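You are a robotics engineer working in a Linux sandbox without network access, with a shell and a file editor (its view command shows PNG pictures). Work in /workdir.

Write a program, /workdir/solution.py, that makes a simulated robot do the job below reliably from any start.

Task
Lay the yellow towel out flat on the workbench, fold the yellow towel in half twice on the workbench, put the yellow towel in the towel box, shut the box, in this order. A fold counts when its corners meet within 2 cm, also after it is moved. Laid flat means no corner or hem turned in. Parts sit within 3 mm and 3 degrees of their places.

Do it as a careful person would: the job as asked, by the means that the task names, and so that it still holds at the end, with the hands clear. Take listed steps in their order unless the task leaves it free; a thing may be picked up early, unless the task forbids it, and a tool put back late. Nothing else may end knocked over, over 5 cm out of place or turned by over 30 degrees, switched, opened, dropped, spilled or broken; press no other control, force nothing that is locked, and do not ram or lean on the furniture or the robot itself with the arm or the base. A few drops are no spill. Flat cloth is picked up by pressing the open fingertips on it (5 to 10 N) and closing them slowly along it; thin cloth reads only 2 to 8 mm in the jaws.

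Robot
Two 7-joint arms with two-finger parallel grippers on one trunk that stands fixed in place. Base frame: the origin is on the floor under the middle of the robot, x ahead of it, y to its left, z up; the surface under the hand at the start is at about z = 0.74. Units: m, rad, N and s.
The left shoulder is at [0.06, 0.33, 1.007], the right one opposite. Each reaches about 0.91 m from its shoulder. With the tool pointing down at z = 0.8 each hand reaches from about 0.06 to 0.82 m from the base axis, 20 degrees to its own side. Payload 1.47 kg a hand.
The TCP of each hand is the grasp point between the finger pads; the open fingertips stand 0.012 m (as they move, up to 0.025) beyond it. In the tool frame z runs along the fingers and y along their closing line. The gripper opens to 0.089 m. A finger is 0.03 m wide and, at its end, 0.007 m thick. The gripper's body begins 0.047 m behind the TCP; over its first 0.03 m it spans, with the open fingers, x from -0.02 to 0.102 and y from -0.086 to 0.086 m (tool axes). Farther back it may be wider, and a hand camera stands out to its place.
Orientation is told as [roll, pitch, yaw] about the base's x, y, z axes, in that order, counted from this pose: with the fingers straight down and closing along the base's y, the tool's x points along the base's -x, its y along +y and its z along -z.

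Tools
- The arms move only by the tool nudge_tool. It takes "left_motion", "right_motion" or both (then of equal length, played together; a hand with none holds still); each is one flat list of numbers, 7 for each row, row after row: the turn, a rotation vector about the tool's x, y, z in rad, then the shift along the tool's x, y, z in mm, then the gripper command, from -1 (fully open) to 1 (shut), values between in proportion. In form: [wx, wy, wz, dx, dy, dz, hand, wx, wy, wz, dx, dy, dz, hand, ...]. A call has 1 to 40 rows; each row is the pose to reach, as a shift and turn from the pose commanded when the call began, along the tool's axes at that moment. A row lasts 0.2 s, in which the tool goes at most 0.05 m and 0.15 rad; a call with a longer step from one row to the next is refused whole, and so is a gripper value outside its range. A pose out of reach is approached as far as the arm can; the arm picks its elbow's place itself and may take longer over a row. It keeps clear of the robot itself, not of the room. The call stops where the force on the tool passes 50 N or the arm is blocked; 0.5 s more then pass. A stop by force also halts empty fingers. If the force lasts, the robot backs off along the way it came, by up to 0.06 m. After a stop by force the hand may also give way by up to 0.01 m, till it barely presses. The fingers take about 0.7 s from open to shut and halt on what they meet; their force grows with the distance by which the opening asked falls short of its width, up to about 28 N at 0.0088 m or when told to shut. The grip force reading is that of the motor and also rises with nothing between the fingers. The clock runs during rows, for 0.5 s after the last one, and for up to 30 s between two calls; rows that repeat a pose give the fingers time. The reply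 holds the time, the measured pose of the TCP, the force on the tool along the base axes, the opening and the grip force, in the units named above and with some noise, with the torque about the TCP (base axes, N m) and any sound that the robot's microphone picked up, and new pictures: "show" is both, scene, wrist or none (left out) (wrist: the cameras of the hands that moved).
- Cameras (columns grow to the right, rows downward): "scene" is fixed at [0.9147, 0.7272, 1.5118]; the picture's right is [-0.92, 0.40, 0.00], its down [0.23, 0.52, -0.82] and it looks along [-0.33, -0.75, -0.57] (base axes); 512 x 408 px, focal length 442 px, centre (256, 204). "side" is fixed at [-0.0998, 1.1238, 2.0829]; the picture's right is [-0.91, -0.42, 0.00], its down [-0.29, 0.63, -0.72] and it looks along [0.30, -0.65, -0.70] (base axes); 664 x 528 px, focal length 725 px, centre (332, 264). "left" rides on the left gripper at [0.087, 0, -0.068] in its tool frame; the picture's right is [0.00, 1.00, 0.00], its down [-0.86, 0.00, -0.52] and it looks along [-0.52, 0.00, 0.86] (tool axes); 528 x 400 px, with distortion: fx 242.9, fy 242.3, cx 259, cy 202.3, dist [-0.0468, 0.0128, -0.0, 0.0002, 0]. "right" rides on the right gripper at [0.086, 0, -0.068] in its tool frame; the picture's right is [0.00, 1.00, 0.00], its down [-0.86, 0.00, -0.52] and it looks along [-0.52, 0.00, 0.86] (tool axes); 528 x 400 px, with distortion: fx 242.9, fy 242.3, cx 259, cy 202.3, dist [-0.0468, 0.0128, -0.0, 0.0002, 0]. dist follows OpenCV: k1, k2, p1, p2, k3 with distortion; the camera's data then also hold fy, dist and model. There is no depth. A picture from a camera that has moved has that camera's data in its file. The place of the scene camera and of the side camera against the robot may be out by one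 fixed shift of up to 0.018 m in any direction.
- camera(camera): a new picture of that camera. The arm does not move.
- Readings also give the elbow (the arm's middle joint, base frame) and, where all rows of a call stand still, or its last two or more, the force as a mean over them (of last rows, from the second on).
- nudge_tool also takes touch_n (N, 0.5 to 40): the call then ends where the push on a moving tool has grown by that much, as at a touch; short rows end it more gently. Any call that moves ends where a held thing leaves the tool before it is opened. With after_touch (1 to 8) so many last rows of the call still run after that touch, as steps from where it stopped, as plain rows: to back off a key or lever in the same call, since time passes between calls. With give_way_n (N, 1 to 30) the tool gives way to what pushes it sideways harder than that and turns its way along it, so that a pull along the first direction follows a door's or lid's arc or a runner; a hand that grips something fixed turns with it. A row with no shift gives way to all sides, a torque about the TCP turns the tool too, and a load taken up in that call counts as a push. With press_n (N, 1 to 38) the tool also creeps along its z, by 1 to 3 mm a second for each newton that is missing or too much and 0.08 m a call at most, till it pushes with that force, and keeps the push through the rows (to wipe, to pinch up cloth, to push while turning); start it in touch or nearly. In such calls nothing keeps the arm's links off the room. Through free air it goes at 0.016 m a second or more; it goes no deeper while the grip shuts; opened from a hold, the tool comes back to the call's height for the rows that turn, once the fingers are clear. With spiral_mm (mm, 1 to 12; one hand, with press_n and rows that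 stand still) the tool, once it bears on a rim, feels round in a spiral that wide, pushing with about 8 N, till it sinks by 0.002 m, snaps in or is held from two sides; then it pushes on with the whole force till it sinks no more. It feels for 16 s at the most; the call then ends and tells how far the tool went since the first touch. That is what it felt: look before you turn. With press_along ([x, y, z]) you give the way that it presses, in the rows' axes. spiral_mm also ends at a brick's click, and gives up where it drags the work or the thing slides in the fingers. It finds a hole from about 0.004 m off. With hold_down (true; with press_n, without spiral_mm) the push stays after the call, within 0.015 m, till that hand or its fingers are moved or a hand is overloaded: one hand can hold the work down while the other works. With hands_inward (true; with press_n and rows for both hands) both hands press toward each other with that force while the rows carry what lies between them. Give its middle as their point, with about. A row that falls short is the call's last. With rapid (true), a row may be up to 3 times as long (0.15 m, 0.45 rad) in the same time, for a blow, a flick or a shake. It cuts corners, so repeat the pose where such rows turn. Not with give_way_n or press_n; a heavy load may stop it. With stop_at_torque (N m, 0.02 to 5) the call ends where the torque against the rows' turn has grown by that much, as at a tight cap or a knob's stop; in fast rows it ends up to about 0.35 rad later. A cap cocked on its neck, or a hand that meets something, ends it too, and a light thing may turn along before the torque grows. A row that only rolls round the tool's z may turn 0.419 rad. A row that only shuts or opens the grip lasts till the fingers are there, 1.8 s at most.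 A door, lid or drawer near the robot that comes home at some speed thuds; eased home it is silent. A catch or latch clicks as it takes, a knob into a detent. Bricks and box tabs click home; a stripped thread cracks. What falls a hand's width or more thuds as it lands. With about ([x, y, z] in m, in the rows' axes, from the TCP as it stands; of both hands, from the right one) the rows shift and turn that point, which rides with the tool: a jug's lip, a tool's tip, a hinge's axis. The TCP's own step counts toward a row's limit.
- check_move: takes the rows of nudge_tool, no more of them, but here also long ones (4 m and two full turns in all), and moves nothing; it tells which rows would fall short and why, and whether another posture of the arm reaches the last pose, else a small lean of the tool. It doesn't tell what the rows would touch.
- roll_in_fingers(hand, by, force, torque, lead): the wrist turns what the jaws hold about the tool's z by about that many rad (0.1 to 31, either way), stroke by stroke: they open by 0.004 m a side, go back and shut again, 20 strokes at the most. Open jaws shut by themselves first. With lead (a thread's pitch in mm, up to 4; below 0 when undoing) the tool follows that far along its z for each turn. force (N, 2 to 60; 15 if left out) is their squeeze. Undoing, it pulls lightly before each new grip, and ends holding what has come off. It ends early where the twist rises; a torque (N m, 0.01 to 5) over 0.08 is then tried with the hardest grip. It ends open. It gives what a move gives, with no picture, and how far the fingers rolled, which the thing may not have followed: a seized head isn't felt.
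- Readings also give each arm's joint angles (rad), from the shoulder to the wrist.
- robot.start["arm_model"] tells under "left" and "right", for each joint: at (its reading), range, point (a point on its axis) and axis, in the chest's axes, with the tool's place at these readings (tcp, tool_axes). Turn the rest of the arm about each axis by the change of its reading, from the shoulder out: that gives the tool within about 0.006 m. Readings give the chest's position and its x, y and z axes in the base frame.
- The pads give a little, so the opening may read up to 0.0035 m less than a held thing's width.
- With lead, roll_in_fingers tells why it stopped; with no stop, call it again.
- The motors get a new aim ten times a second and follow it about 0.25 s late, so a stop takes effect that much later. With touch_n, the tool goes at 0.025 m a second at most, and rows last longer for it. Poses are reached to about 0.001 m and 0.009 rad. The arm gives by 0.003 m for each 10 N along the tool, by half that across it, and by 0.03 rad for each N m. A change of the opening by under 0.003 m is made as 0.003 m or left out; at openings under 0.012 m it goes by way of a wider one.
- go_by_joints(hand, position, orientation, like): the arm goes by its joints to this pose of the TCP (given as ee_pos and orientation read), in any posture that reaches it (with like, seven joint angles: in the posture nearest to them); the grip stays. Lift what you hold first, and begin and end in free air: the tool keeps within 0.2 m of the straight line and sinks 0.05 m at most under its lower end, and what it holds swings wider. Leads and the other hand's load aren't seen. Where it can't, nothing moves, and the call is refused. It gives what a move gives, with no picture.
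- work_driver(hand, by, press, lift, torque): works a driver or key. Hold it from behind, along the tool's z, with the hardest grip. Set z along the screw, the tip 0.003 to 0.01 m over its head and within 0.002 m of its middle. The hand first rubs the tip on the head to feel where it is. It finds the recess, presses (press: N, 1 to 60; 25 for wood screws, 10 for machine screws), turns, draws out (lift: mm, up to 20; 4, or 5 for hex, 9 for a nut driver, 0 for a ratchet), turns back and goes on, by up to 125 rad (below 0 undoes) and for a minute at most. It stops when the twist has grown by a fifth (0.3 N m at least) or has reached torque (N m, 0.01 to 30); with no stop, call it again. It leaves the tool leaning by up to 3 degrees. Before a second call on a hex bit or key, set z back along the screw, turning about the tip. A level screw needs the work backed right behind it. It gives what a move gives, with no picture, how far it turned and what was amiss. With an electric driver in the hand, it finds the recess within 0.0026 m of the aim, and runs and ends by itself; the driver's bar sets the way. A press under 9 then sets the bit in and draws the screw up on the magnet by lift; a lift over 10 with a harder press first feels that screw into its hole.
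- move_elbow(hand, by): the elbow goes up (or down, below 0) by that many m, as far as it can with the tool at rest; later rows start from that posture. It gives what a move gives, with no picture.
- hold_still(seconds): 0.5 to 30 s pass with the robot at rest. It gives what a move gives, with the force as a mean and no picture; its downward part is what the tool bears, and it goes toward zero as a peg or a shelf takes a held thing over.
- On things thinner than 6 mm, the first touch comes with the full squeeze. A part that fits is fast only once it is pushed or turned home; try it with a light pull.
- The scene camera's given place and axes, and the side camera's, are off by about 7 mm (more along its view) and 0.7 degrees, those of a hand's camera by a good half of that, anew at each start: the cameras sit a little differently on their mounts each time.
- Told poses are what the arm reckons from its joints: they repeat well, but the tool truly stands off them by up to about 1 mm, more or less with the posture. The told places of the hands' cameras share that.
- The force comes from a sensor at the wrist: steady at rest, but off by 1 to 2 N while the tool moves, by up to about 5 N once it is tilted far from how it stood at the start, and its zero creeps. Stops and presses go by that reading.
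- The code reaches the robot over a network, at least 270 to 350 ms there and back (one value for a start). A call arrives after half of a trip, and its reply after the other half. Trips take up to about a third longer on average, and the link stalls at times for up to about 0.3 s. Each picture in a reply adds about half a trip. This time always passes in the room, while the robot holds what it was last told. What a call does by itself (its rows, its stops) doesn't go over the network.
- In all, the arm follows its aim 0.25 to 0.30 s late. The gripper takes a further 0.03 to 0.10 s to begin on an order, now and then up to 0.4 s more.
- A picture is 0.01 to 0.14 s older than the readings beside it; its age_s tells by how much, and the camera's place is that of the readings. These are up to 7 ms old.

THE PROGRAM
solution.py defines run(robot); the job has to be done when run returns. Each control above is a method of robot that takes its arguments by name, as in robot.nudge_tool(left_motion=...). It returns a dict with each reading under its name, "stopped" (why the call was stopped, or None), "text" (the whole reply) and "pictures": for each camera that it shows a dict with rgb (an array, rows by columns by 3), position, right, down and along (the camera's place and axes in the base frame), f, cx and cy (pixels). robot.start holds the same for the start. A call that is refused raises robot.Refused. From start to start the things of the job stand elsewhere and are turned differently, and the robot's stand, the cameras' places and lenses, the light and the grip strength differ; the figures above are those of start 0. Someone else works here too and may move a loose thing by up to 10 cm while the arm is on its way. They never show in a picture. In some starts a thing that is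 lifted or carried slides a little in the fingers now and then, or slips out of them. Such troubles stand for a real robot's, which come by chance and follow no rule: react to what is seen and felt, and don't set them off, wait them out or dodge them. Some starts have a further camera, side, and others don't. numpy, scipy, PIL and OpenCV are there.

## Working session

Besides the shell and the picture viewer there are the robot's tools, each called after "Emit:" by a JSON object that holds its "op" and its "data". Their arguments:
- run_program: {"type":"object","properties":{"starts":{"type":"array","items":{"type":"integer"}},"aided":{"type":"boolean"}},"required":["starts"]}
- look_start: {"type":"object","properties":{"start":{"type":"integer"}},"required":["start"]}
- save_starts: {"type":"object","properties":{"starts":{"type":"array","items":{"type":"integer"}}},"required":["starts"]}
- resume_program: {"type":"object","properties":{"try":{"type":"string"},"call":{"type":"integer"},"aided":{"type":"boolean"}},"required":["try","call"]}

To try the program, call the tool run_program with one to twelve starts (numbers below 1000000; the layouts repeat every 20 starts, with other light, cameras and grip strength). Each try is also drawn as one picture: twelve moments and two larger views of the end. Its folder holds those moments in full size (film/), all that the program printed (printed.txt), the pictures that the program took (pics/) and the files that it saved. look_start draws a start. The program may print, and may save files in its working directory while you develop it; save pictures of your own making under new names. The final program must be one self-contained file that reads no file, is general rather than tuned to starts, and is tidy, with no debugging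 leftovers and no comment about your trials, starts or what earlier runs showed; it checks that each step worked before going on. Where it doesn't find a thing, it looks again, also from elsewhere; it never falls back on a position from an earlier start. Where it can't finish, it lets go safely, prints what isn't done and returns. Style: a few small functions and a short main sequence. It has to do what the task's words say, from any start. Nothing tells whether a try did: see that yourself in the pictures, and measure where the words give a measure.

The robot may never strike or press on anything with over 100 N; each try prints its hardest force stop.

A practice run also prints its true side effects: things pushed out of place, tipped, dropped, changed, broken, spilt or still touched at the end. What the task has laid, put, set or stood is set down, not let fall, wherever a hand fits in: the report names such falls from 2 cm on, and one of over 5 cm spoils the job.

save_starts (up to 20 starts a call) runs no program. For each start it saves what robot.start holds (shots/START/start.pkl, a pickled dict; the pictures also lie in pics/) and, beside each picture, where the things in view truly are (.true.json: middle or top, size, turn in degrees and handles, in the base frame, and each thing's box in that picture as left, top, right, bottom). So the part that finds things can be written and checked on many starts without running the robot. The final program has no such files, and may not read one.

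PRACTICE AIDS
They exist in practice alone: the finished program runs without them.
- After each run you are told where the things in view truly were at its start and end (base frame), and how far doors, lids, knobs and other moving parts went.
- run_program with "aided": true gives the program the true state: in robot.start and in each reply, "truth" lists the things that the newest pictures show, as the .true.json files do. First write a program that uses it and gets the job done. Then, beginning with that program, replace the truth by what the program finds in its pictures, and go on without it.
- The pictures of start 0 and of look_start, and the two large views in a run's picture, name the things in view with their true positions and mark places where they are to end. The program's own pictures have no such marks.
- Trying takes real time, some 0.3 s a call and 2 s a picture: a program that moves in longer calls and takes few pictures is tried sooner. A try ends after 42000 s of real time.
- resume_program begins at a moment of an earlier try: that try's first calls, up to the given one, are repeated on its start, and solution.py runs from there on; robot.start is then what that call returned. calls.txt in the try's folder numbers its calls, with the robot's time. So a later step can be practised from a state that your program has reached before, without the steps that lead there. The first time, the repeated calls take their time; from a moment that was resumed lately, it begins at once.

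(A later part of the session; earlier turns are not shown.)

View /workdir/v/sheet_scene0.png

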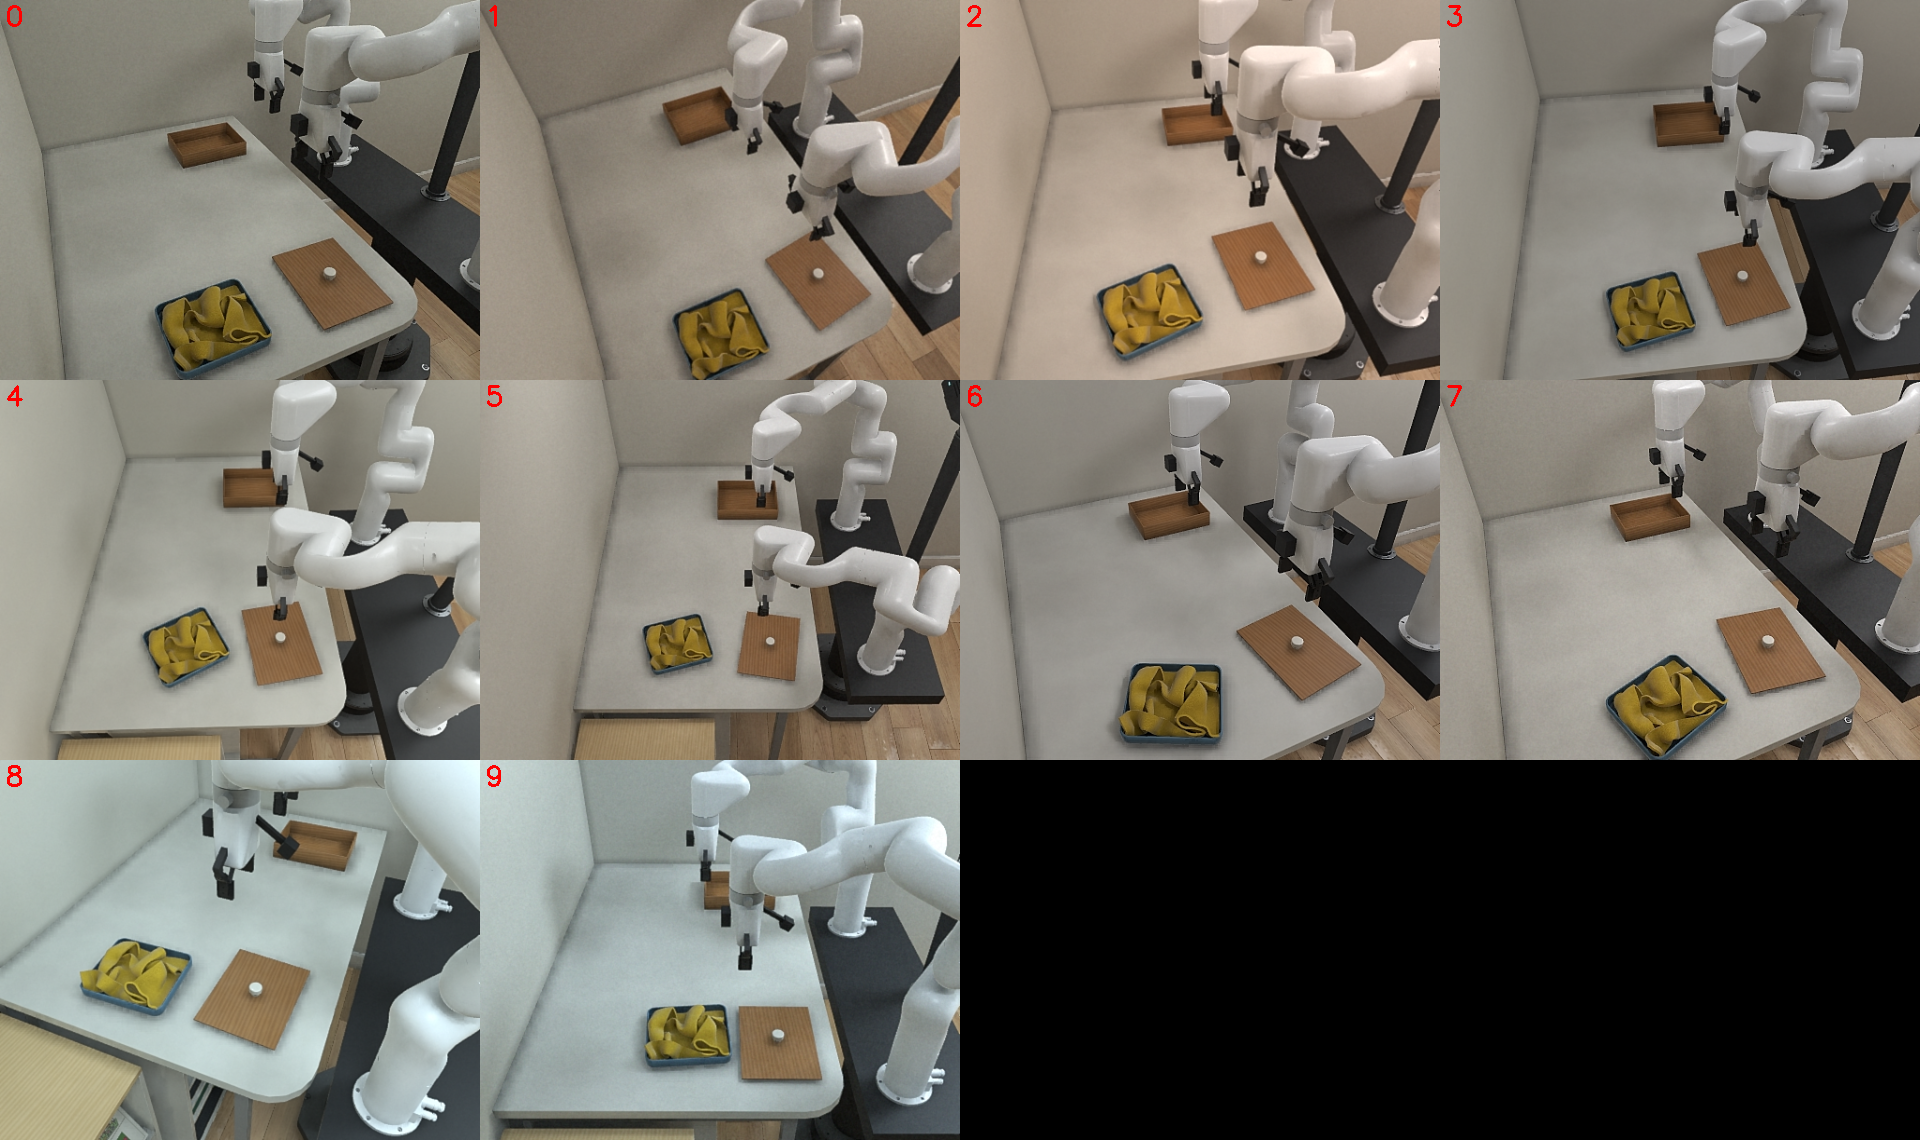

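View /workdir/v/sheet_scene1.png

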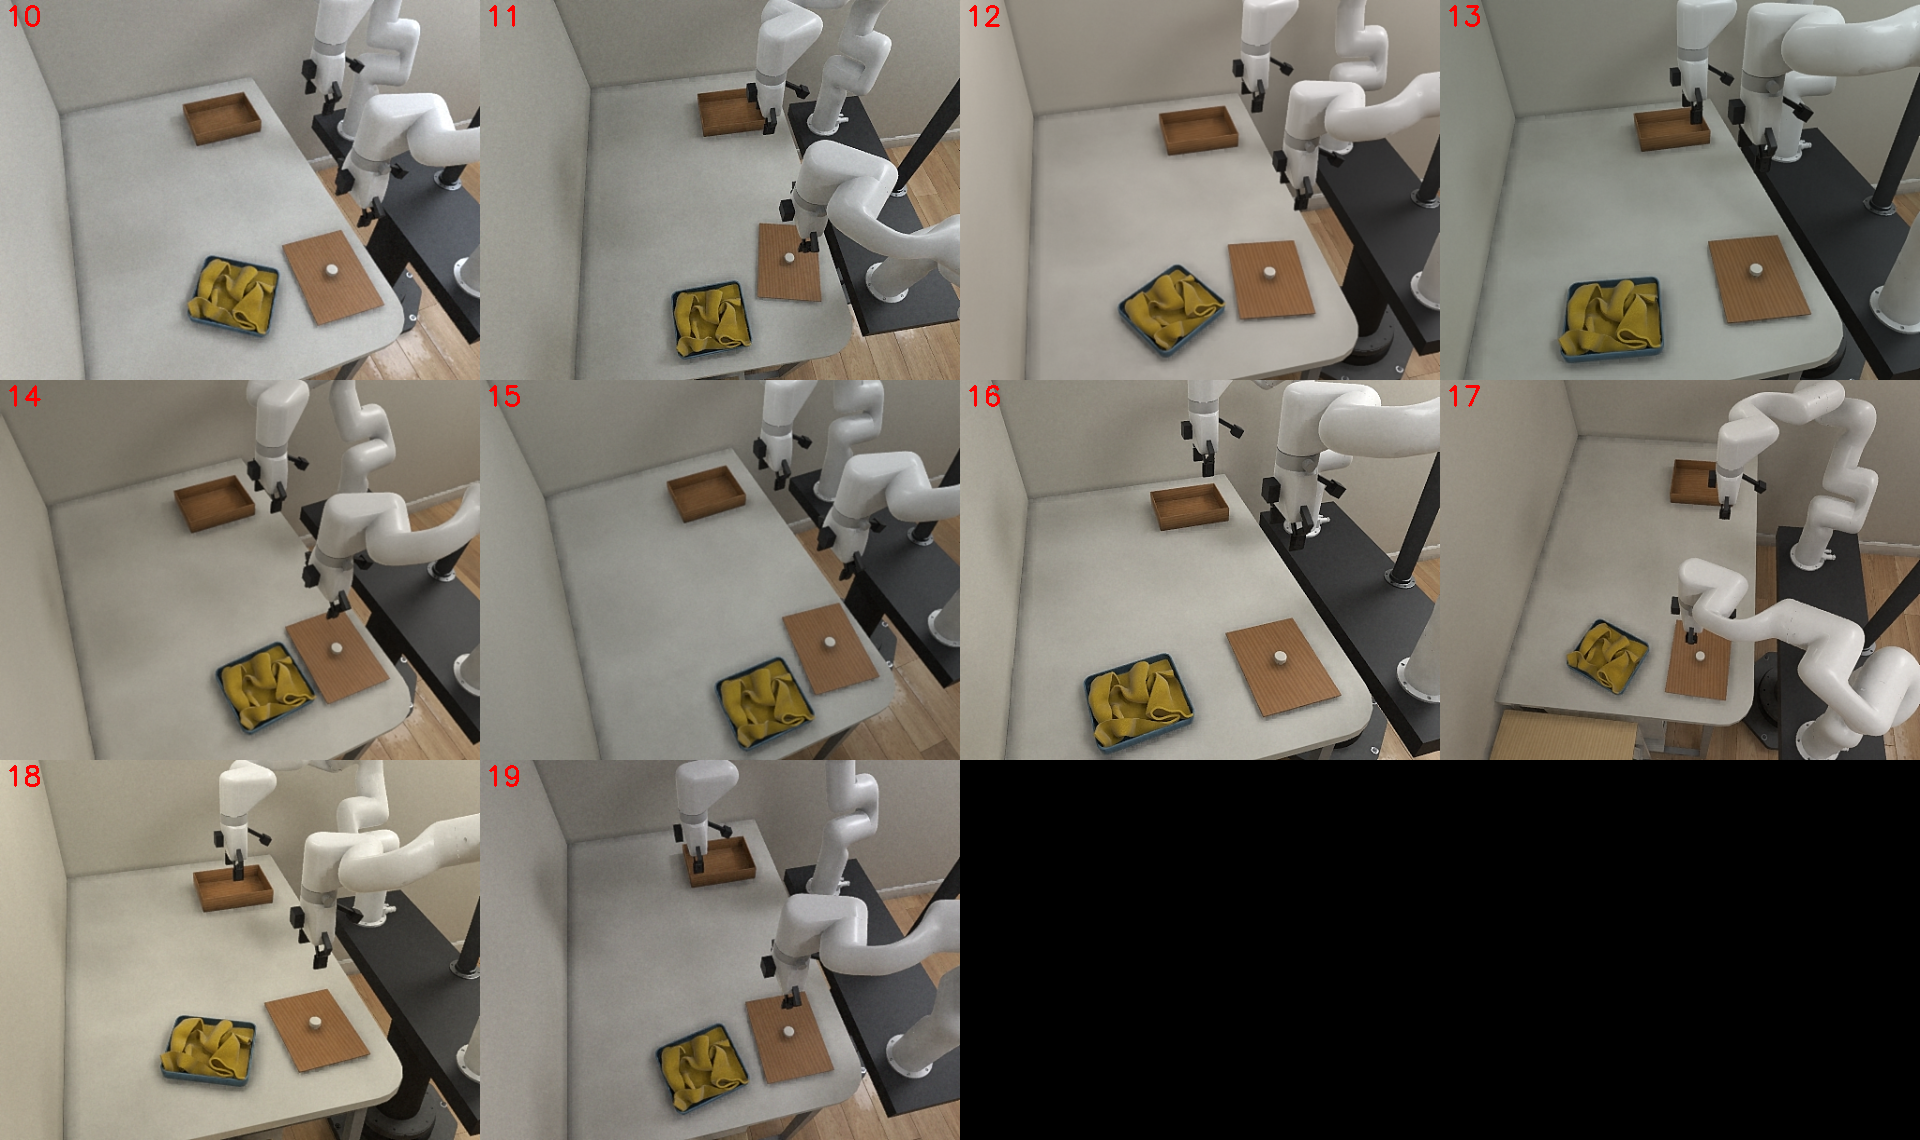

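```bash
cd /workdir; cat > dev/truths.py <<'E'
import json,glob,numpy as np
for i in range(20):
    th={}
    for f in sorted(glob.glob(f'shots/{i}/pics/*.true.json')):
        for t in json.load(open(f))['things']: th[t['name']]=t
    print('==',i)
    for n,t in th.items():
        d={k:v for k,v in t.items() if k not in('name','box','corners','tilt','foot_top_z')}
        print('  ',n,json.dumps(d).replace('"',''))
E
python3 dev/truths.py; python3 -c "
import scipy,cv2,numpy,PIL;print(scipy.__version__,cv2.__version__,numpy.__version__,PIL.__version__)"; which gcc g++ cc; python3 -c "import mujoco"; python3 -c "import matplotlib"; python3 -c "import torch"; python3 -c "import numba"
```

```text
== 0
   yellow towel {centre: [0.739, 0.195, 0.762], top_z: 0.799, own_corners: [[0.768, 0.141, 0.76], [0.842, 0.264, 0.796], [0.641, 0.281, 0.776], [0.644, 0.102, 0.747]], lies_open: 0.32}
   workbench {top: [0.647, -0.245, 0.74], size: [1.18, 0.78], yaw: -90.0}
   towel box {top: [0.467, -0.585, 0.745], size: [0.18, 0.24], yaw: -90.0}
   towel box lid {centre: [0.425, 0.177, 0.757], size: [0.19, 0.25, 0.034], yaw: -1.0}
   drip tray {centre: [0.74, 0.192, 0.754], size: [0.19, 0.21, 0.028], yaw: -89.0}
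== 1
   yellow towel {centre: [0.69, 0.242, 0.762], top_z: 0.799, own_corners: [[0.717, 0.187, 0.76], [0.795, 0.307, 0.796], [0.594, 0.331, 0.776], [0.592, 0.151, 0.747]], lies_open: 0.33}
   workbench {top: [0.597, -0.195, 0.74], size: [1.18, 0.78], yaw: -90.0}
   towel box {centre: [0.417, -0.535, 0.767], size: [0.19, 0.25, 0.055], yaw: -90.0}
   towel box lid {centre: [0.366, 0.204, 0.757], size: [0.19, 0.25, 0.034], yaw: 8.0}
   drip tray {centre: [0.69, 0.238, 0.754], size: [0.19, 0.21, 0.028], yaw: -90.0}
== 2
   yellow towel {centre: [0.661, 0.245, 0.762], top_z: 0.799, own_corners: [[0.702, 0.2, 0.76], [0.741, 0.339, 0.796], [0.543, 0.301, 0.776], [0.594, 0.129, 0.747]], lies_open: 0.32}
   workbench {top: [0.597, -0.195, 0.74], size: [1.18, 0.78], yaw: -90.0}
   towel box {top: [0.417, -0.535, 0.745], size: [0.18, 0.24], yaw: -90.0}
   towel box lid {centre: [0.359, 0.148, 0.757], size: [0.19, 0.25, 0.034], yaw: -172.0}
   drip tray {centre: [0.662, 0.242, 0.754], size: [0.19, 0.21, 0.028], yaw: -73.0}
== 3
   yellow towel {centre: [0.666, 0.242, 0.762], top_z: 0.799, own_corners: [[0.704, 0.194, 0.76], [0.755, 0.328, 0.796], [0.554, 0.309, 0.776], [0.589, 0.133, 0.747]], lies_open: 0.32}
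   workbench {top: [0.647, -0.195, 0.74], size: [1.18, 0.78], yaw: -90.0}
   towel box {centre: [0.467, -0.535, 0.767], size: [0.19, 0.25, 0.055], yaw: -90.0}
   towel box lid {centre: [0.397, 0.168, 0.757], size: [0.19, 0.25, 0.034], yaw: 10.0}
   drip tray {centre: [0.667, 0.239, 0.754], size: [0.19, 0.21, 0.028], yaw: -78.0}
== 4
   yellow towel {centre: [0.7, 0.128, 0.762], top_z: 0.799, own_corners: [[0.749, 0.092, 0.76], [0.762, 0.235, 0.796], [0.574, 0.162, 0.776], [0.656, 0.002, 0.747]], lies_open: 0.32}
   workbench {top: [0.647, -0.245, 0.74], size: [1.18, 0.78], yaw: -90.0}
   towel box {top: [0.467, -0.585, 0.745], size: [0.18, 0.24], yaw: -90.0}
   towel box lid {centre: [0.42, 0.114, 0.757], size: [0.19, 0.25, 0.034], yaw: 9.0}
   drip tray {centre: [0.702, 0.125, 0.754], size: [0.19, 0.21, 0.028], yaw: -63.0}
== 5
   yellow towel {centre: [0.726, 0.276, 0.762], top_z: 0.799, own_corners: [[0.768, 0.231, 0.76], [0.808, 0.369, 0.796], [0.609, 0.333, 0.776], [0.658, 0.161, 0.747]], lies_open: 0.32}
   workbench {top: [0.647, -0.095, 0.74], size: [1.18, 0.78], yaw: -90.0}
   towel box {centre: [0.467, -0.435, 0.767], size: [0.19, 0.25, 0.055], yaw: -90.0}
   towel box lid {centre: [0.413, 0.275, 0.757], size: [0.19, 0.25, 0.034], yaw: 170.0}
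   drip tray {centre: [0.727, 0.273, 0.754], size: [0.19, 0.21, 0.028], yaw: -74.0}
== 6
   yellow towel {centre: [0.733, 0.271, 0.762], top_z: 0.799, own_corners: [[0.734, 0.21, 0.76], [0.856, 0.287, 0.796], [0.683, 0.392, 0.776], [0.606, 0.23, 0.747]], lies_open: 0.32}
   workbench {top: [0.647, -0.145, 0.74], size: [1.18, 0.78], yaw: -90.0}
   towel box {centre: [0.467, -0.485, 0.767], size: [0.19, 0.25, 0.055], yaw: -90.0}
   towel box lid {centre: [0.395, 0.24, 0.757], size: [0.19, 0.25, 0.034], yaw: -172.0}
   drip tray {centre: [0.732, 0.268, 0.754], size: [0.19, 0.21, 0.028], yaw: -115.0}
== 7
   yellow towel {centre: [0.705, 0.293, 0.762], top_z: 0.799, own_corners: [[0.748, 0.25, 0.76], [0.782, 0.39, 0.796], [0.585, 0.345, 0.776], [0.642, 0.175, 0.747]], lies_open: 0.32}
   workbench {top: [0.647, -0.145, 0.74], size: [1.18, 0.78], yaw: -90.0}
   towel box {centre: [0.467, -0.485, 0.767], size: [0.19, 0.25, 0.055], yaw: -90.0}
   towel box lid {centre: [0.405, 0.227, 0.757], size: [0.19, 0.25, 0.034], yaw: -8.0}
   drip tray {centre: [0.706, 0.29, 0.754], size: [0.19, 0.21, 0.028], yaw: -71.0}
== 8
   yellow towel {centre: [0.658, 0.233, 0.762], top_z: 0.799, own_corners: [[0.687, 0.18, 0.76], [0.759, 0.304, 0.796], [0.557, 0.317, 0.776], [0.564, 0.138, 0.747]], lies_open: 0.32}
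   workbench {top: [0.597, -0.195, 0.74], size: [1.18, 0.78], yaw: -90.0}
   towel box {top: [0.417, -0.535, 0.745], size: [0.18, 0.24], yaw: -90.0}
   towel box lid {centre: [0.379, 0.177, 0.757], size: [0.19, 0.25, 0.034], yaw: -2.0}
   drip tray {centre: [0.658, 0.23, 0.754], size: [0.19, 0.21, 0.028], yaw: -87.0}
== 9
   yellow towel {centre: [0.571, 0.186, 0.762], top_z: 0.799, own_corners: [[0.602, 0.134, 0.76], [0.67, 0.261, 0.796], [0.468, 0.267, 0.776], [0.481, 0.088, 0.747]], lies_open: 0.33}
   workbench {top: [0.597, -0.195, 0.74], size: [1.18, 0.78], yaw: -90.0}
   towel box {centre: [0.417, -0.535, 0.767], size: [0.19, 0.25, 0.055], yaw: -90.0}
   towel box lid {centre: [0.344, 0.198, 0.757], size: [0.19, 0.25, 0.034], yaw: 0.0}
   drip tray {centre: [0.571, 0.183, 0.754], size: [0.19, 0.21, 0.028], yaw: -86.0}
== 10
   yellow towel {centre: [0.705, 0.164, 0.762], top_z: 0.799, own_corners: [[0.698, 0.103, 0.76], [0.829, 0.163, 0.796], [0.672, 0.29, 0.776], [0.574, 0.14, 0.747]], lies_open: 0.33}
   workbench {top: [0.697, -0.195, 0.74], size: [1.18, 0.78], yaw: -90.0}
   towel box {top: [0.517, -0.535, 0.745], size: [0.18, 0.24], yaw: -90.0}
   towel box lid {centre: [0.436, 0.186, 0.757], size: [0.19, 0.25, 0.034], yaw: -2.0}
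   drip tray {centre: [0.703, 0.161, 0.754], size: [0.19, 0.21, 0.028], yaw: -123.0}
== 11
   yellow towel {centre: [0.607, 0.361, 0.762], top_z: 0.799, own_corners: [[0.636, 0.308, 0.76], [0.709, 0.431, 0.796], [0.507, 0.446, 0.776], [0.513, 0.267, 0.747]], lies_open: 0.32}
   workbench {top: [0.597, -0.095, 0.74], size: [1.18, 0.78], yaw: -90.0}
   towel box {top: [0.417, -0.435, 0.745], size: [0.18, 0.24], yaw: -90.0}
   towel box lid {centre: [0.339, 0.215, 0.757], size: [0.19, 0.25, 0.034], yaw: 167.0}
   drip tray {centre: [0.607, 0.358, 0.754], size: [0.19, 0.21, 0.028], yaw: -88.0}
== 12
   yellow towel {centre: [0.738, 0.248, 0.762], top_z: 0.799, own_corners: [[0.79, 0.215, 0.76], [0.793, 0.359, 0.796], [0.61, 0.273, 0.776], [0.703, 0.119, 0.747]], lies_open: 0.33}
   workbench {top: [0.697, -0.145, 0.74], size: [1.18, 0.78], yaw: -90.0}
   towel box {top: [0.517, -0.485, 0.745], size: [0.18, 0.24], yaw: -90.0}
   towel box lid {centre: [0.471, 0.198, 0.757], size: [0.19, 0.25, 0.034], yaw: -7.0}
   drip tray {centre: [0.74, 0.245, 0.754], size: [0.19, 0.21, 0.028], yaw: -59.0}
== 13
   yellow towel {centre: [0.692, 0.226, 0.762], top_z: 0.799, own_corners: [[0.713, 0.169, 0.76], [0.803, 0.28, 0.796], [0.606, 0.324, 0.776], [0.585, 0.146, 0.747]], lies_open: 0.33}
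   workbench {top: [0.597, -0.195, 0.74], size: [1.18, 0.78], yaw: -90.0}
   towel box {centre: [0.417, -0.535, 0.767], size: [0.19, 0.25, 0.055], yaw: -90.0}
   towel box lid {centre: [0.346, 0.171, 0.757], size: [0.19, 0.25, 0.034], yaw: 175.0}
== 14
   yellow towel {centre: [0.602, 0.137, 0.762], top_z: 0.799, own_corners: [[0.633, 0.084, 0.76], [0.702, 0.21, 0.796], [0.5, 0.218, 0.776], [0.511, 0.039, 0.747]], lies_open: 0.32}
   workbench {top: [0.647, -0.245, 0.74], size: [1.18, 0.78], yaw: -90.0}
   towel box {top: [0.467, -0.585, 0.745], size: [0.18, 0.24], yaw: -90.0}
   towel box lid {centre: [0.377, 0.119, 0.757], size: [0.19, 0.25, 0.034], yaw: -2.0}
   drip tray {centre: [0.603, 0.133, 0.754], size: [0.19, 0.21, 0.028], yaw: -86.0}
== 15
   yellow towel {centre: [0.669, 0.32, 0.762], top_z: 0.799, own_corners: [[0.697, 0.266, 0.76], [0.773, 0.388, 0.796], [0.572, 0.408, 0.776], [0.573, 0.228, 0.747]], lies_open: 0.32}
   workbench {top: [0.697, -0.145, 0.74], size: [1.18, 0.78], yaw: -90.0}
   towel box {top: [0.517, -0.485, 0.745], size: [0.18, 0.24], yaw: -90.0}
   towel box lid {centre: [0.423, 0.242, 0.757], size: [0.19, 0.25, 0.034], yaw: -7.0}
   drip tray {centre: [0.669, 0.317, 0.754], size: [0.19, 0.21, 0.028], yaw: -89.0}
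== 16
   yellow towel {centre: [0.716, 0.22, 0.762], top_z: 0.799, own_corners: [[0.749, 0.169, 0.76], [0.811, 0.298, 0.796], [0.609, 0.296, 0.776], [0.63, 0.117, 0.747]], lies_open: 0.32}
   workbench {top: [0.597, -0.195, 0.74], size: [1.18, 0.78], yaw: -90.0}
   towel box {centre: [0.417, -0.535, 0.767], size: [0.19, 0.25, 0.055], yaw: -90.0}
   towel box lid {centre: [0.37, 0.198, 0.757], size: [0.19, 0.25, 0.034], yaw: 2.0}
== 17
   yellow towel {centre: [0.717, 0.131, 0.762], top_z: 0.799, own_corners: [[0.72, 0.07, 0.76], [0.839, 0.151, 0.796], [0.663, 0.25, 0.776], [0.591, 0.086, 0.747]], lies_open: 0.33}
   workbench {top: [0.647, -0.295, 0.74], size: [1.18, 0.78], yaw: -90.0}
   towel box {top: [0.467, -0.635, 0.745], size: [0.18, 0.24], yaw: -90.0}
   towel box lid {centre: [0.422, 0.105, 0.757], size: [0.19, 0.25, 0.034], yaw: -2.0}
   drip tray {centre: [0.716, 0.128, 0.754], size: [0.19, 0.21, 0.028], yaw: -113.0}
== 18
   yellow towel {centre: [0.695, 0.134, 0.762], top_z: 0.799, own_corners: [[0.699, 0.074, 0.76], [0.817, 0.156, 0.796], [0.639, 0.253, 0.776], [0.57, 0.087, 0.747]], lies_open: 0.32}
   workbench {top: [0.647, -0.245, 0.74], size: [1.18, 0.78], yaw: -90.0}
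   towel box {centre: [0.467, -0.585, 0.767], size: [0.19, 0.25, 0.055], yaw: -90.0}
   towel box lid {centre: [0.415, 0.118, 0.757], size: [0.19, 0.25, 0.034], yaw: 3.0}
   drip tray {centre: [0.694, 0.131, 0.754], size: [0.19, 0.21, 0.028], yaw: -112.0}
== 19
   yellow towel {centre: [0.633, 0.241, 0.762], top_z: 0.799, own_corners: [[0.671, 0.193, 0.76], [0.722, 0.328, 0.796], [0.52, 0.307, 0.776], [0.557, 0.131, 0.747]], lies_open: 0.32}
   workbench {top: [0.597, -0.195, 0.74], size: [1.18, 0.78], yaw: -90.0}
   towel box {centre: [0.417, -0.535, 0.767], size: [0.19, 0.25, 0.055], yaw: -90.0}
   towel box lid {centre: [0.374, 0.197, 0.757], size: [0.19, 0.25, 0.034], yaw: -1.0}
   drip tray {centre: [0.634, 0.238, 0.754], size: [0.19, 0.21, 0.028], yaw: -78.0}
1.16.1 4.12.0 2.3.5 12.3.0which: no gcc in (/usr/local/sbin:/usr/local/bin:/usr/sbin:/usr/bin:/sbin:/bin)
which: no g++ in (/usr/local/sbin:/usr/local/bin:/usr/sbin:/usr/bin:/sbin:/bin)
which: no cc in (/usr/local/sbin:/usr/local/bin:/usr/sbin:/usr/bin:/sbin:/bin)
Traceback (most recent call last):
  File "<string>", line 1, in <module>
    import matplotlib
ModuleNotFoundError: No module named 'matplotlib'
Traceback (most recent call last):
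  File "<string>", line 1, in <module>
    import torch
ModuleNotFoundError: No module named 'torch'
Traceback (most recent call last):
  File "<string>", line 1, in <module>
    import numba
ModuleNotFoundError: No module named 'numba'
```

```bash
cd /workdir; cat > dev/zoom0.py <<'E'
import pickle,numpy as np,cv2,json
def proj(p,P):
    d=np.asarray(P)-p['position']
    x=d@p['right']/(d@p['along']); y=d@p['down']/(d@p['along'])
    if 'dist' in p:
        k=p['dist']; r2=x*x+y*y; s=1+k[0]*r2+k[1]*r2*r2; x*=s;y*=s
    return np.array([p['cx']+p['f']*x,p['cy']+p.get('fy',p['f'])*y])
ims=[]
for i,cam in [(2,'scene'),(8,'scene'),(9,'left'),(6,'scene'),(2,'side'),(14,'left')]:
    s=pickle.load(open(f'shots/{i}/start.pkl','rb'))
    t=[t for t in json.load(open(f'shots/{i}/pics/000_scene.true.json'))['things'] if t['name']=='yellow towel'][0]
    p=s['pictures'][cam]; c=proj(p,t['centre']).astype(int)
    im=cv2.copyMakeBorder(p['rgb'][:,:,::-1],100,100,100,100,0)[c[1]+20:c[1]+180,c[0]+20:c[0]+180]
    im=cv2.resize(im,None,fx=4,fy=4,interpolation=cv2.INTER_CUBIC)
    for k,q in enumerate(t['own_corners']):
        u=((proj(p,q)-c+80+.5)*4).astype(int); cv2.circle(im,tuple(u),6,(0,0,255),1); cv2.putText(im,str(k),tuple(u+8),0,.7,(0,0,255),2)
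    ims.append(im)
cv2.imwrite('v/z.png',np.vstack([np.hstack(ims[:3]),np.hstack(ims[3:])]))
E
python3 dev/zoom0.py
```

```text
(no output)
```

View /workdir/v/z.png

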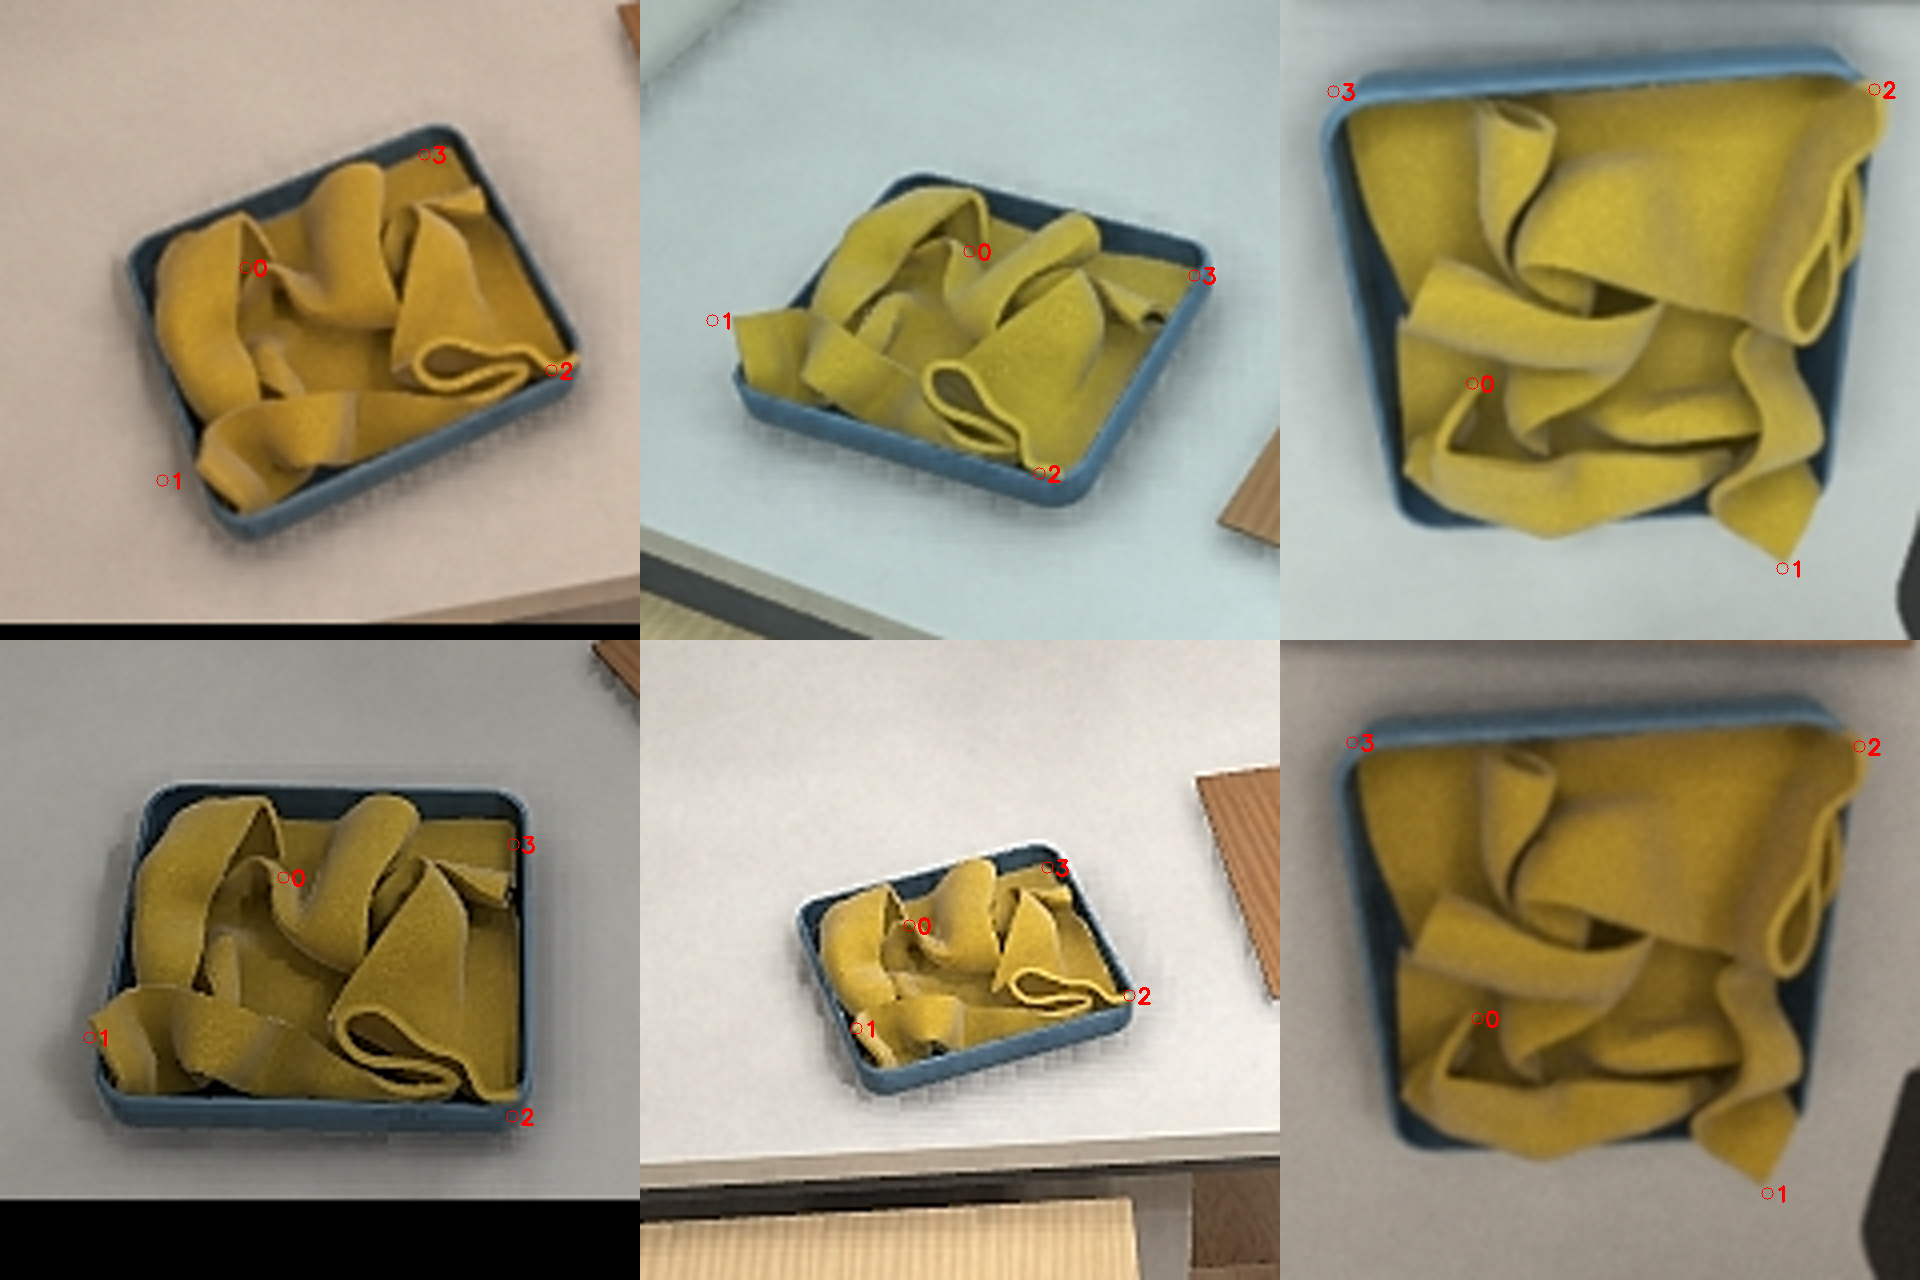

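```bash
cd /workdir; cat > dev/lib.py <<'E'
import numpy as np, cv2, time, pickle
from scipy.spatial.transform import Rotation as Rot
DOWN = np.diag([-1.0, 1.0, -1.0])
OPEN, SHUT = -1.0, 1.0
def A(*v): return np.array(v, float)
def turned(yaw=0.0, pitch=0.0, roll=0.0):
    return Rot.from_euler('xyz', [roll, pitch, yaw]).as_matrix() @ DOWN
def gap(w): return float(np.clip(1 - 2 * w / 0.089, -1, 1))
class Rig:
    def __init__(s, robot):
        s.robot = robot; s.now = robot.start; s.n = 0
        s.grip = {h: (SHUT if s.now[h + '_grip_width'] < 0.012 else gap(s.now[h + '_grip_width'])) for h in ('left', 'right')}
        s.truth = {}; s.note(s.now); s.t0 = time.time()
    def note(s, r):
        for t in r.get('truth') or []: s.truth[t['name']] = t
    def pos(s, h): return np.array(s.now[h + '_ee_pos'])
    def axes(s, h): return Rot.from_euler('xyz', s.now[h + '_orientation']).as_matrix() @ DOWN
    def rows(s, h, poses):
        p0, R0 = s.pos(h), s.axes(h); out = []
        for p, R, g in poses:
            out += list(Rot.from_matrix(R0.T @ R).as_rotvec()) + list(R0.T @ (p - p0) * 1000) + [g]
        return [float(v) for v in out]
    def play(s, paths, **kw):
        n = max(len(p) for p in paths.values())
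        paths = {h: p + [p[-1]] * (n - len(p)) for h, p in paths.items()}
        for i in range(0, n, 40):
            s.now = s.robot.nudge_tool(**{h + '_motion': s.rows(h, p[i:i + 40]) for h, p in paths.items()}, **kw)
            for h, p in paths.items(): s.grip[h] = p[i:i + 40][-1][2]
            if s.now['stopped']: print('STOPPED', s.now['stopped']); break
        return s.now
    def move(s, speed=0.2, rest=0, **kw):
        """hand=[(p,R,g),...] with None for 'as before'"""
        ways = {h: kw.pop(h) for h in ('left', 'right') if h in kw}
        cur = {h: (s.pos(h), s.axes(h), s.grip[h]) for h in ways}; paths = {h: [] for h in ways}
        for k in range(max(len(w) for w in ways.values())):
            nxt = {}; n = 1
            for h, w in ways.items():
                t = (tuple(w[k]) + (None, None))[:3] if k < len(w) else (None,) * 3
                nxt[h] = tuple(c if v is None else v for c, v in zip(cur[h], t))
                n = max(n, int(np.ceil(np.linalg.norm(nxt[h][0] - cur[h][0]) / (speed * 0.2))), int(np.ceil(Rot.from_matrix(cur[h][1].T @ nxt[h][1]).magnitude() / 0.135)))
            for h in ways:
                (p, R, g), (q, S, f) = cur[h], nxt[h]; w = Rot.from_matrix(R.T @ S).as_rotvec()
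                paths[h] += [(p + (q - p) * u, R @ Rot.from_rotvec(w * u).as_matrix(), g + (f - g) * u) for u in np.arange(1, n + 1) / n]
            cur = nxt
        for h in ways: paths[h] += [paths[h][-1]] * rest
        return s.play(paths, **kw)
    def squeeze(s, hands, g, n=4, rest=1, **kw):
        return s.play({h: [(s.pos(h), s.axes(h), s.grip[h] + (g - s.grip[h]) * min(1, (i + 1) / n)) for i in range(n + rest)] for h in hands}, **kw)
    def look(s, cam):
        r = s.robot.camera(camera=cam); s.note(r); return r['pictures'][cam]
    def say(s, tag):
        r = s.now; f = lambda v: np.round(v, 4).tolist()
        print(f"[{tag}] t={r['time_s']} wall={time.time()-s.t0:.0f}", *[f"\n    {h[0]} {f(r[h+'_ee_pos'])} {f(r[h+'_orientation'])} F{f(r[h+'_ft_force'])} w={r[h+'_grip_width']} gf={r[h+'_gripper_force']}" for h in ('left', 'right')])
    def towel(s, cam='scene'):
        s.look(cam); t = s.truth['yellow towel']; print('    towel', {k: v for k, v in t.items() if k not in ('name', 'box', 'corners')}); return t
E
cat > dev/e1.py <<'E'
def run(robot):
    g = Rig(robot)
    t = g.truth['yellow towel']; c = np.array(t['centre'])
    g.move(left=[(A(c[0]-0.06, c[1], 0.90), turned())]); g.say('above')
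    g.look('left')
    g.move(left=[(A(c[0], c[1], 0.83), turned(), gap(0.06))]); g.say('above2')
    g.look('left')
    r = g.move(left=[(A(c[0], c[1], 0.75),)], touch_n=3); g.say('touch'); print(r['text'])
    r = g.squeeze(['left'], SHUT, n=6, rest=2); g.say('shut'); 
    g.look('left')
    g.move(left=[(A(c[0]-0.05, c[1], 1.12),), (A(0.5, -0.05, 1.12),)], right=[(A(0.45, -0.4, 1.05),)]); g.say('lifted')
    g.towel(); g.look('left'); g.look('side')
    r = robot.hold_still(seconds=2); print(r['text']); g.towel()
E
cat > dev/mk.sh <<'E'
#!/bin/sh
cd /workdir; cat dev/lib.py dev/$1.py > solution.py; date
E
chmod +x dev/mk.sh; dev/mk.sh e1
```

```text
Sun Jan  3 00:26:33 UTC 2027
```

Emit:
{"op": "run_program", "data": {"starts": [9], "aided": true}}

```text
start 9: the program ran to its end; ended at 20 s after 13 calls; force stops 0; side effects: blot towel is still touched; picture: runs/002_start9/film.png
truly, at the start (base frame, m): yellow towel middle [0.571, 0.186, 0.762], its own corners [[0.602, 0.134, 0.76], [0.67, 0.261, 0.796], [0.468, 0.267, 0.776], [0.481, 0.088, 0.747]], 33% lying open; workbench top [0.597, -0.195, 0.74], turned -90.0 degrees; towel box top [0.417, -0.535, 0.745], turned -90.0 degrees; towel box lid middle [0.344, 0.198, 0.757], turned 0.0 degrees; drip tray middle [0.571, 0.183, 0.754], turned -86.0 degrees; towel box middle [0.417, -0.535, 0.767], turned -90.0 degrees
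truly, at the end (base frame, m): yellow towel middle [0.491, -0.049, 1.023], its own corners [[0.516, -0.048, 1.033], [0.549, 0.021, 0.885], [0.417, -0.025, 0.975], [0.462, -0.083, 0.975]], 17% lying open; workbench top [0.597, -0.195, 0.74], turned -90.0 degrees; towel box top [0.417, -0.535, 0.745], turned -90.0 degrees; towel box lid middle [0.344, 0.198, 0.757], turned 0.0 degrees; towel box middle [0.417, -0.535, 0.767], turned -90.0 degrees; drip tray middle [0.571, 0.183, 0.754], turned -86.0 degrees
0.7818]
left_orientation: [-0.002, 0.002, 0.002]
left_ft_force: [0.3, 0.0, 2.1]
left_ft_torque: [-0.09, 0.01, 0.02]
left_grip_width: 0.06
left_gripper_force: 0.5
left_joint angles: [0.504, 0.48, -0.243, 1.988, 0.178, 0.695, -2.988]
left_elbow: [0.2239, 0.2541, 1.2427]
right_ee_pos: [0.5316, -0.2621, 0.994]
right_orientation: [0.0, -0.002, -0.002]
right_ft_force: [-0.4, -0.2, 0.4]
right_ft_torque: [0.03, -0.06, 0.0]
right_grip_width: 0.0888
right_gripper_force: 0.1
right_joint angles: [-1.326, 0.347, 1.623, 1.943, -0.367, 1.237, -2.716]
right_elbow: [0.1342, -0.411, 1.284]
left joints allow a turn about the tool's z of: [0.873, -6.283]
chest position: [-0.0002, -0.0001, 1.0068]
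chest axes: [[1.0, 0.0, 0.0002], [0.0, 1.0, 0.0], [-0.0002, 0.0, 1.0]]
stopped in row 3 (left hand): the force on the tool changed by as much as was asked; the commanded pose now lies on the row's line, as far along as the tool got
[shut] t=11.1 wall=49 
    l [0.5717, 0.1851, 0.7836] [-0.002, -0.004, 0.002] F[-0.5, -0.5, 4.0] w=0.0144 gf=22.5 
    r [0.5318, -0.2621, 0.9939] [0.0, -0.002, -0.002] F[-0.1, 0.0, 0.3] w=0.0888 gf=0.1
[lifted] t=15.6 wall=82 
    l [0.4992, -0.0504, 1.1176] [0.0, -0.002, 0.0] F[0.0, -0.1, -0.6] w=0.0132 gf=19.5 
    r [0.4502, -0.4, 1.05] [0.0, -0.002, -0.002] F[-0.1, -0.1, 0.4] w=0.0888 gf=0.1
    towel {'centre': [0.492, -0.051, 1.024], 'top_z': 1.117, 'own_corners': [[0.517, -0.049, 1.033], [0.536, 0.004, 0.88], [0.419, -0.022, 0.975], [0.461, -0.084, 0.976]], 'lies_open': 0.16}
time_s: 19.8
left_ee_pos: [0.4992, -0.05, 1.1178]
left_orientation: [0.0, -0.004, 0.002]
left_ft_force: [0.1, -0.4, -0.5]
left_mean force: [0.02, -0.35, -0.58]
left_ft_torque: [0.08, 0.01, -0.01]
left_grip_width: 0.0132
left_gripper_force: 19.2
left_joint angles: [0.789, 0.442, -0.119, 1.019, 0.049, 1.681, -2.454]
left_elbow: [0.1861, 0.2118, 1.25]
right_ee_pos: [0.4503, -0.4, 1.05]
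right_orientation: [0.0, -0.002, -0.002]
right_ft_force: [-0.1, -0.2, 0.2]
right_mean force: [-0.15, -0.14, 0.21]
right_ft_torque: [0.01, -0.01, 0.0]
right_grip_width: 0.0888
right_gripper_force: 0.1
right_joint angles: [-1.972, 0.682, 2.142, 2.056, -0.562, 1.508, -2.812]
right_elbow: [0.037, -0.497, 1.252]
chest position: [-0.0, -0.0001, 1.0068]
chest axes: [[1.0, 0.0, 0.0], [0.0, 1.0, 0.0], [0.0, 0.0, 1.0]]
    towel {'centre': [0.492, -0.048, 1.023], 'top_z': 1.117, 'own_corners': [[0.516, -0.048, 1.033], [0.549, 0.027, 0.888], [0.417, -0.025, 0.975], [0.462, -0.084, 0.975]], 'lies_open': 0.17}
```

```bash
cd /workdir; ls -R runs/002_start9; cat runs/002_start9/calls.txt | cut -c1-200; head -12 runs/002_start9/printed.txt; cat /sys/fs/cgroup/cpu.max
```

```text
runs/002_start9:
calls.txt
film
film.png
pics
printed.txt
solution.py

runs/002_start9/film:
00_0s.png
01_0s.png
02_7s.png
03_7s.png
04_16s.png
05_16s.png
06_16s.png
07_16s.png
08_20s.png
09_20s.png
10_20s.png
11_20s.png

runs/002_start9/pics:
000_left.json
000_left.png
000_right.json
000_right.png
000_scene.json
000_scene.png
000_side.json
000_side.png
002_left.json
002_left.png
004_left.json
004_left.png
008_left.json
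008_left.png
011_scene.json
011_scene.png
012_left.json
012_left.png
013_side.json
013_side.png
015_scene.json
015_scene.png
1 1.7 s nudge_tool
2 2.0 s camera
3 3.8 s nudge_tool
4 4.1 s camera
5 7.4 s nudge_tool
6 11.1 s nudge_tool
7 11.4 s camera
8 15.6 s nudge_tool
9 15.9 s camera
10 16.4 s camera
11 16.8 s camera
12 19.8 s hold_still
13 20.1 s camera
[above] t=1.7 wall=2 
    l [0.5108, 0.1861, 0.8996] [0.0, 0.002, 0.002] F[0.0, 0.0, 0.2] w=0.0888 gf=0.1 
    r [0.5318, -0.2621, 0.9939] [0.0, -0.002, -0.002] F[-0.5, 0.1, 0.0] w=0.0888 gf=0.1
[above2] t=3.8 wall=5 
    l [0.5712, 0.186, 0.83] [0.0, 0.003, 0.0] F[0.0, 0.0, -0.1] w=0.0596 gf=0.0 
    r [0.5318, -0.2622, 0.9938] [0.0, -0.002, -0.002] F[-0.4, 0.0, 0.0] w=0.0888 gf=0.1
STOPPED stopped in row 3 (left hand): the force on the tool changed by as much as was asked; the commanded pose now lies on the row's line, as far along as the tool got
[touch] t=7.4 wall=17 
    l [0.5709, 0.1856, 0.7818] [-0.002, 0.002, 0.002] F[0.3, 0.0, 2.1] w=0.06 gf=0.5 
    r [0.5316, -0.2621, 0.994] [0.0, -0.002, -0.002] F[-0.4, -0.2, 0.4] w=0.0888 gf=0.1
time_s: 7.4
left_ee_pos: [0.5709, 0.1856, 0.7818]cat: /sys/fs/cgroup/cpu.max: No such file or directory
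```

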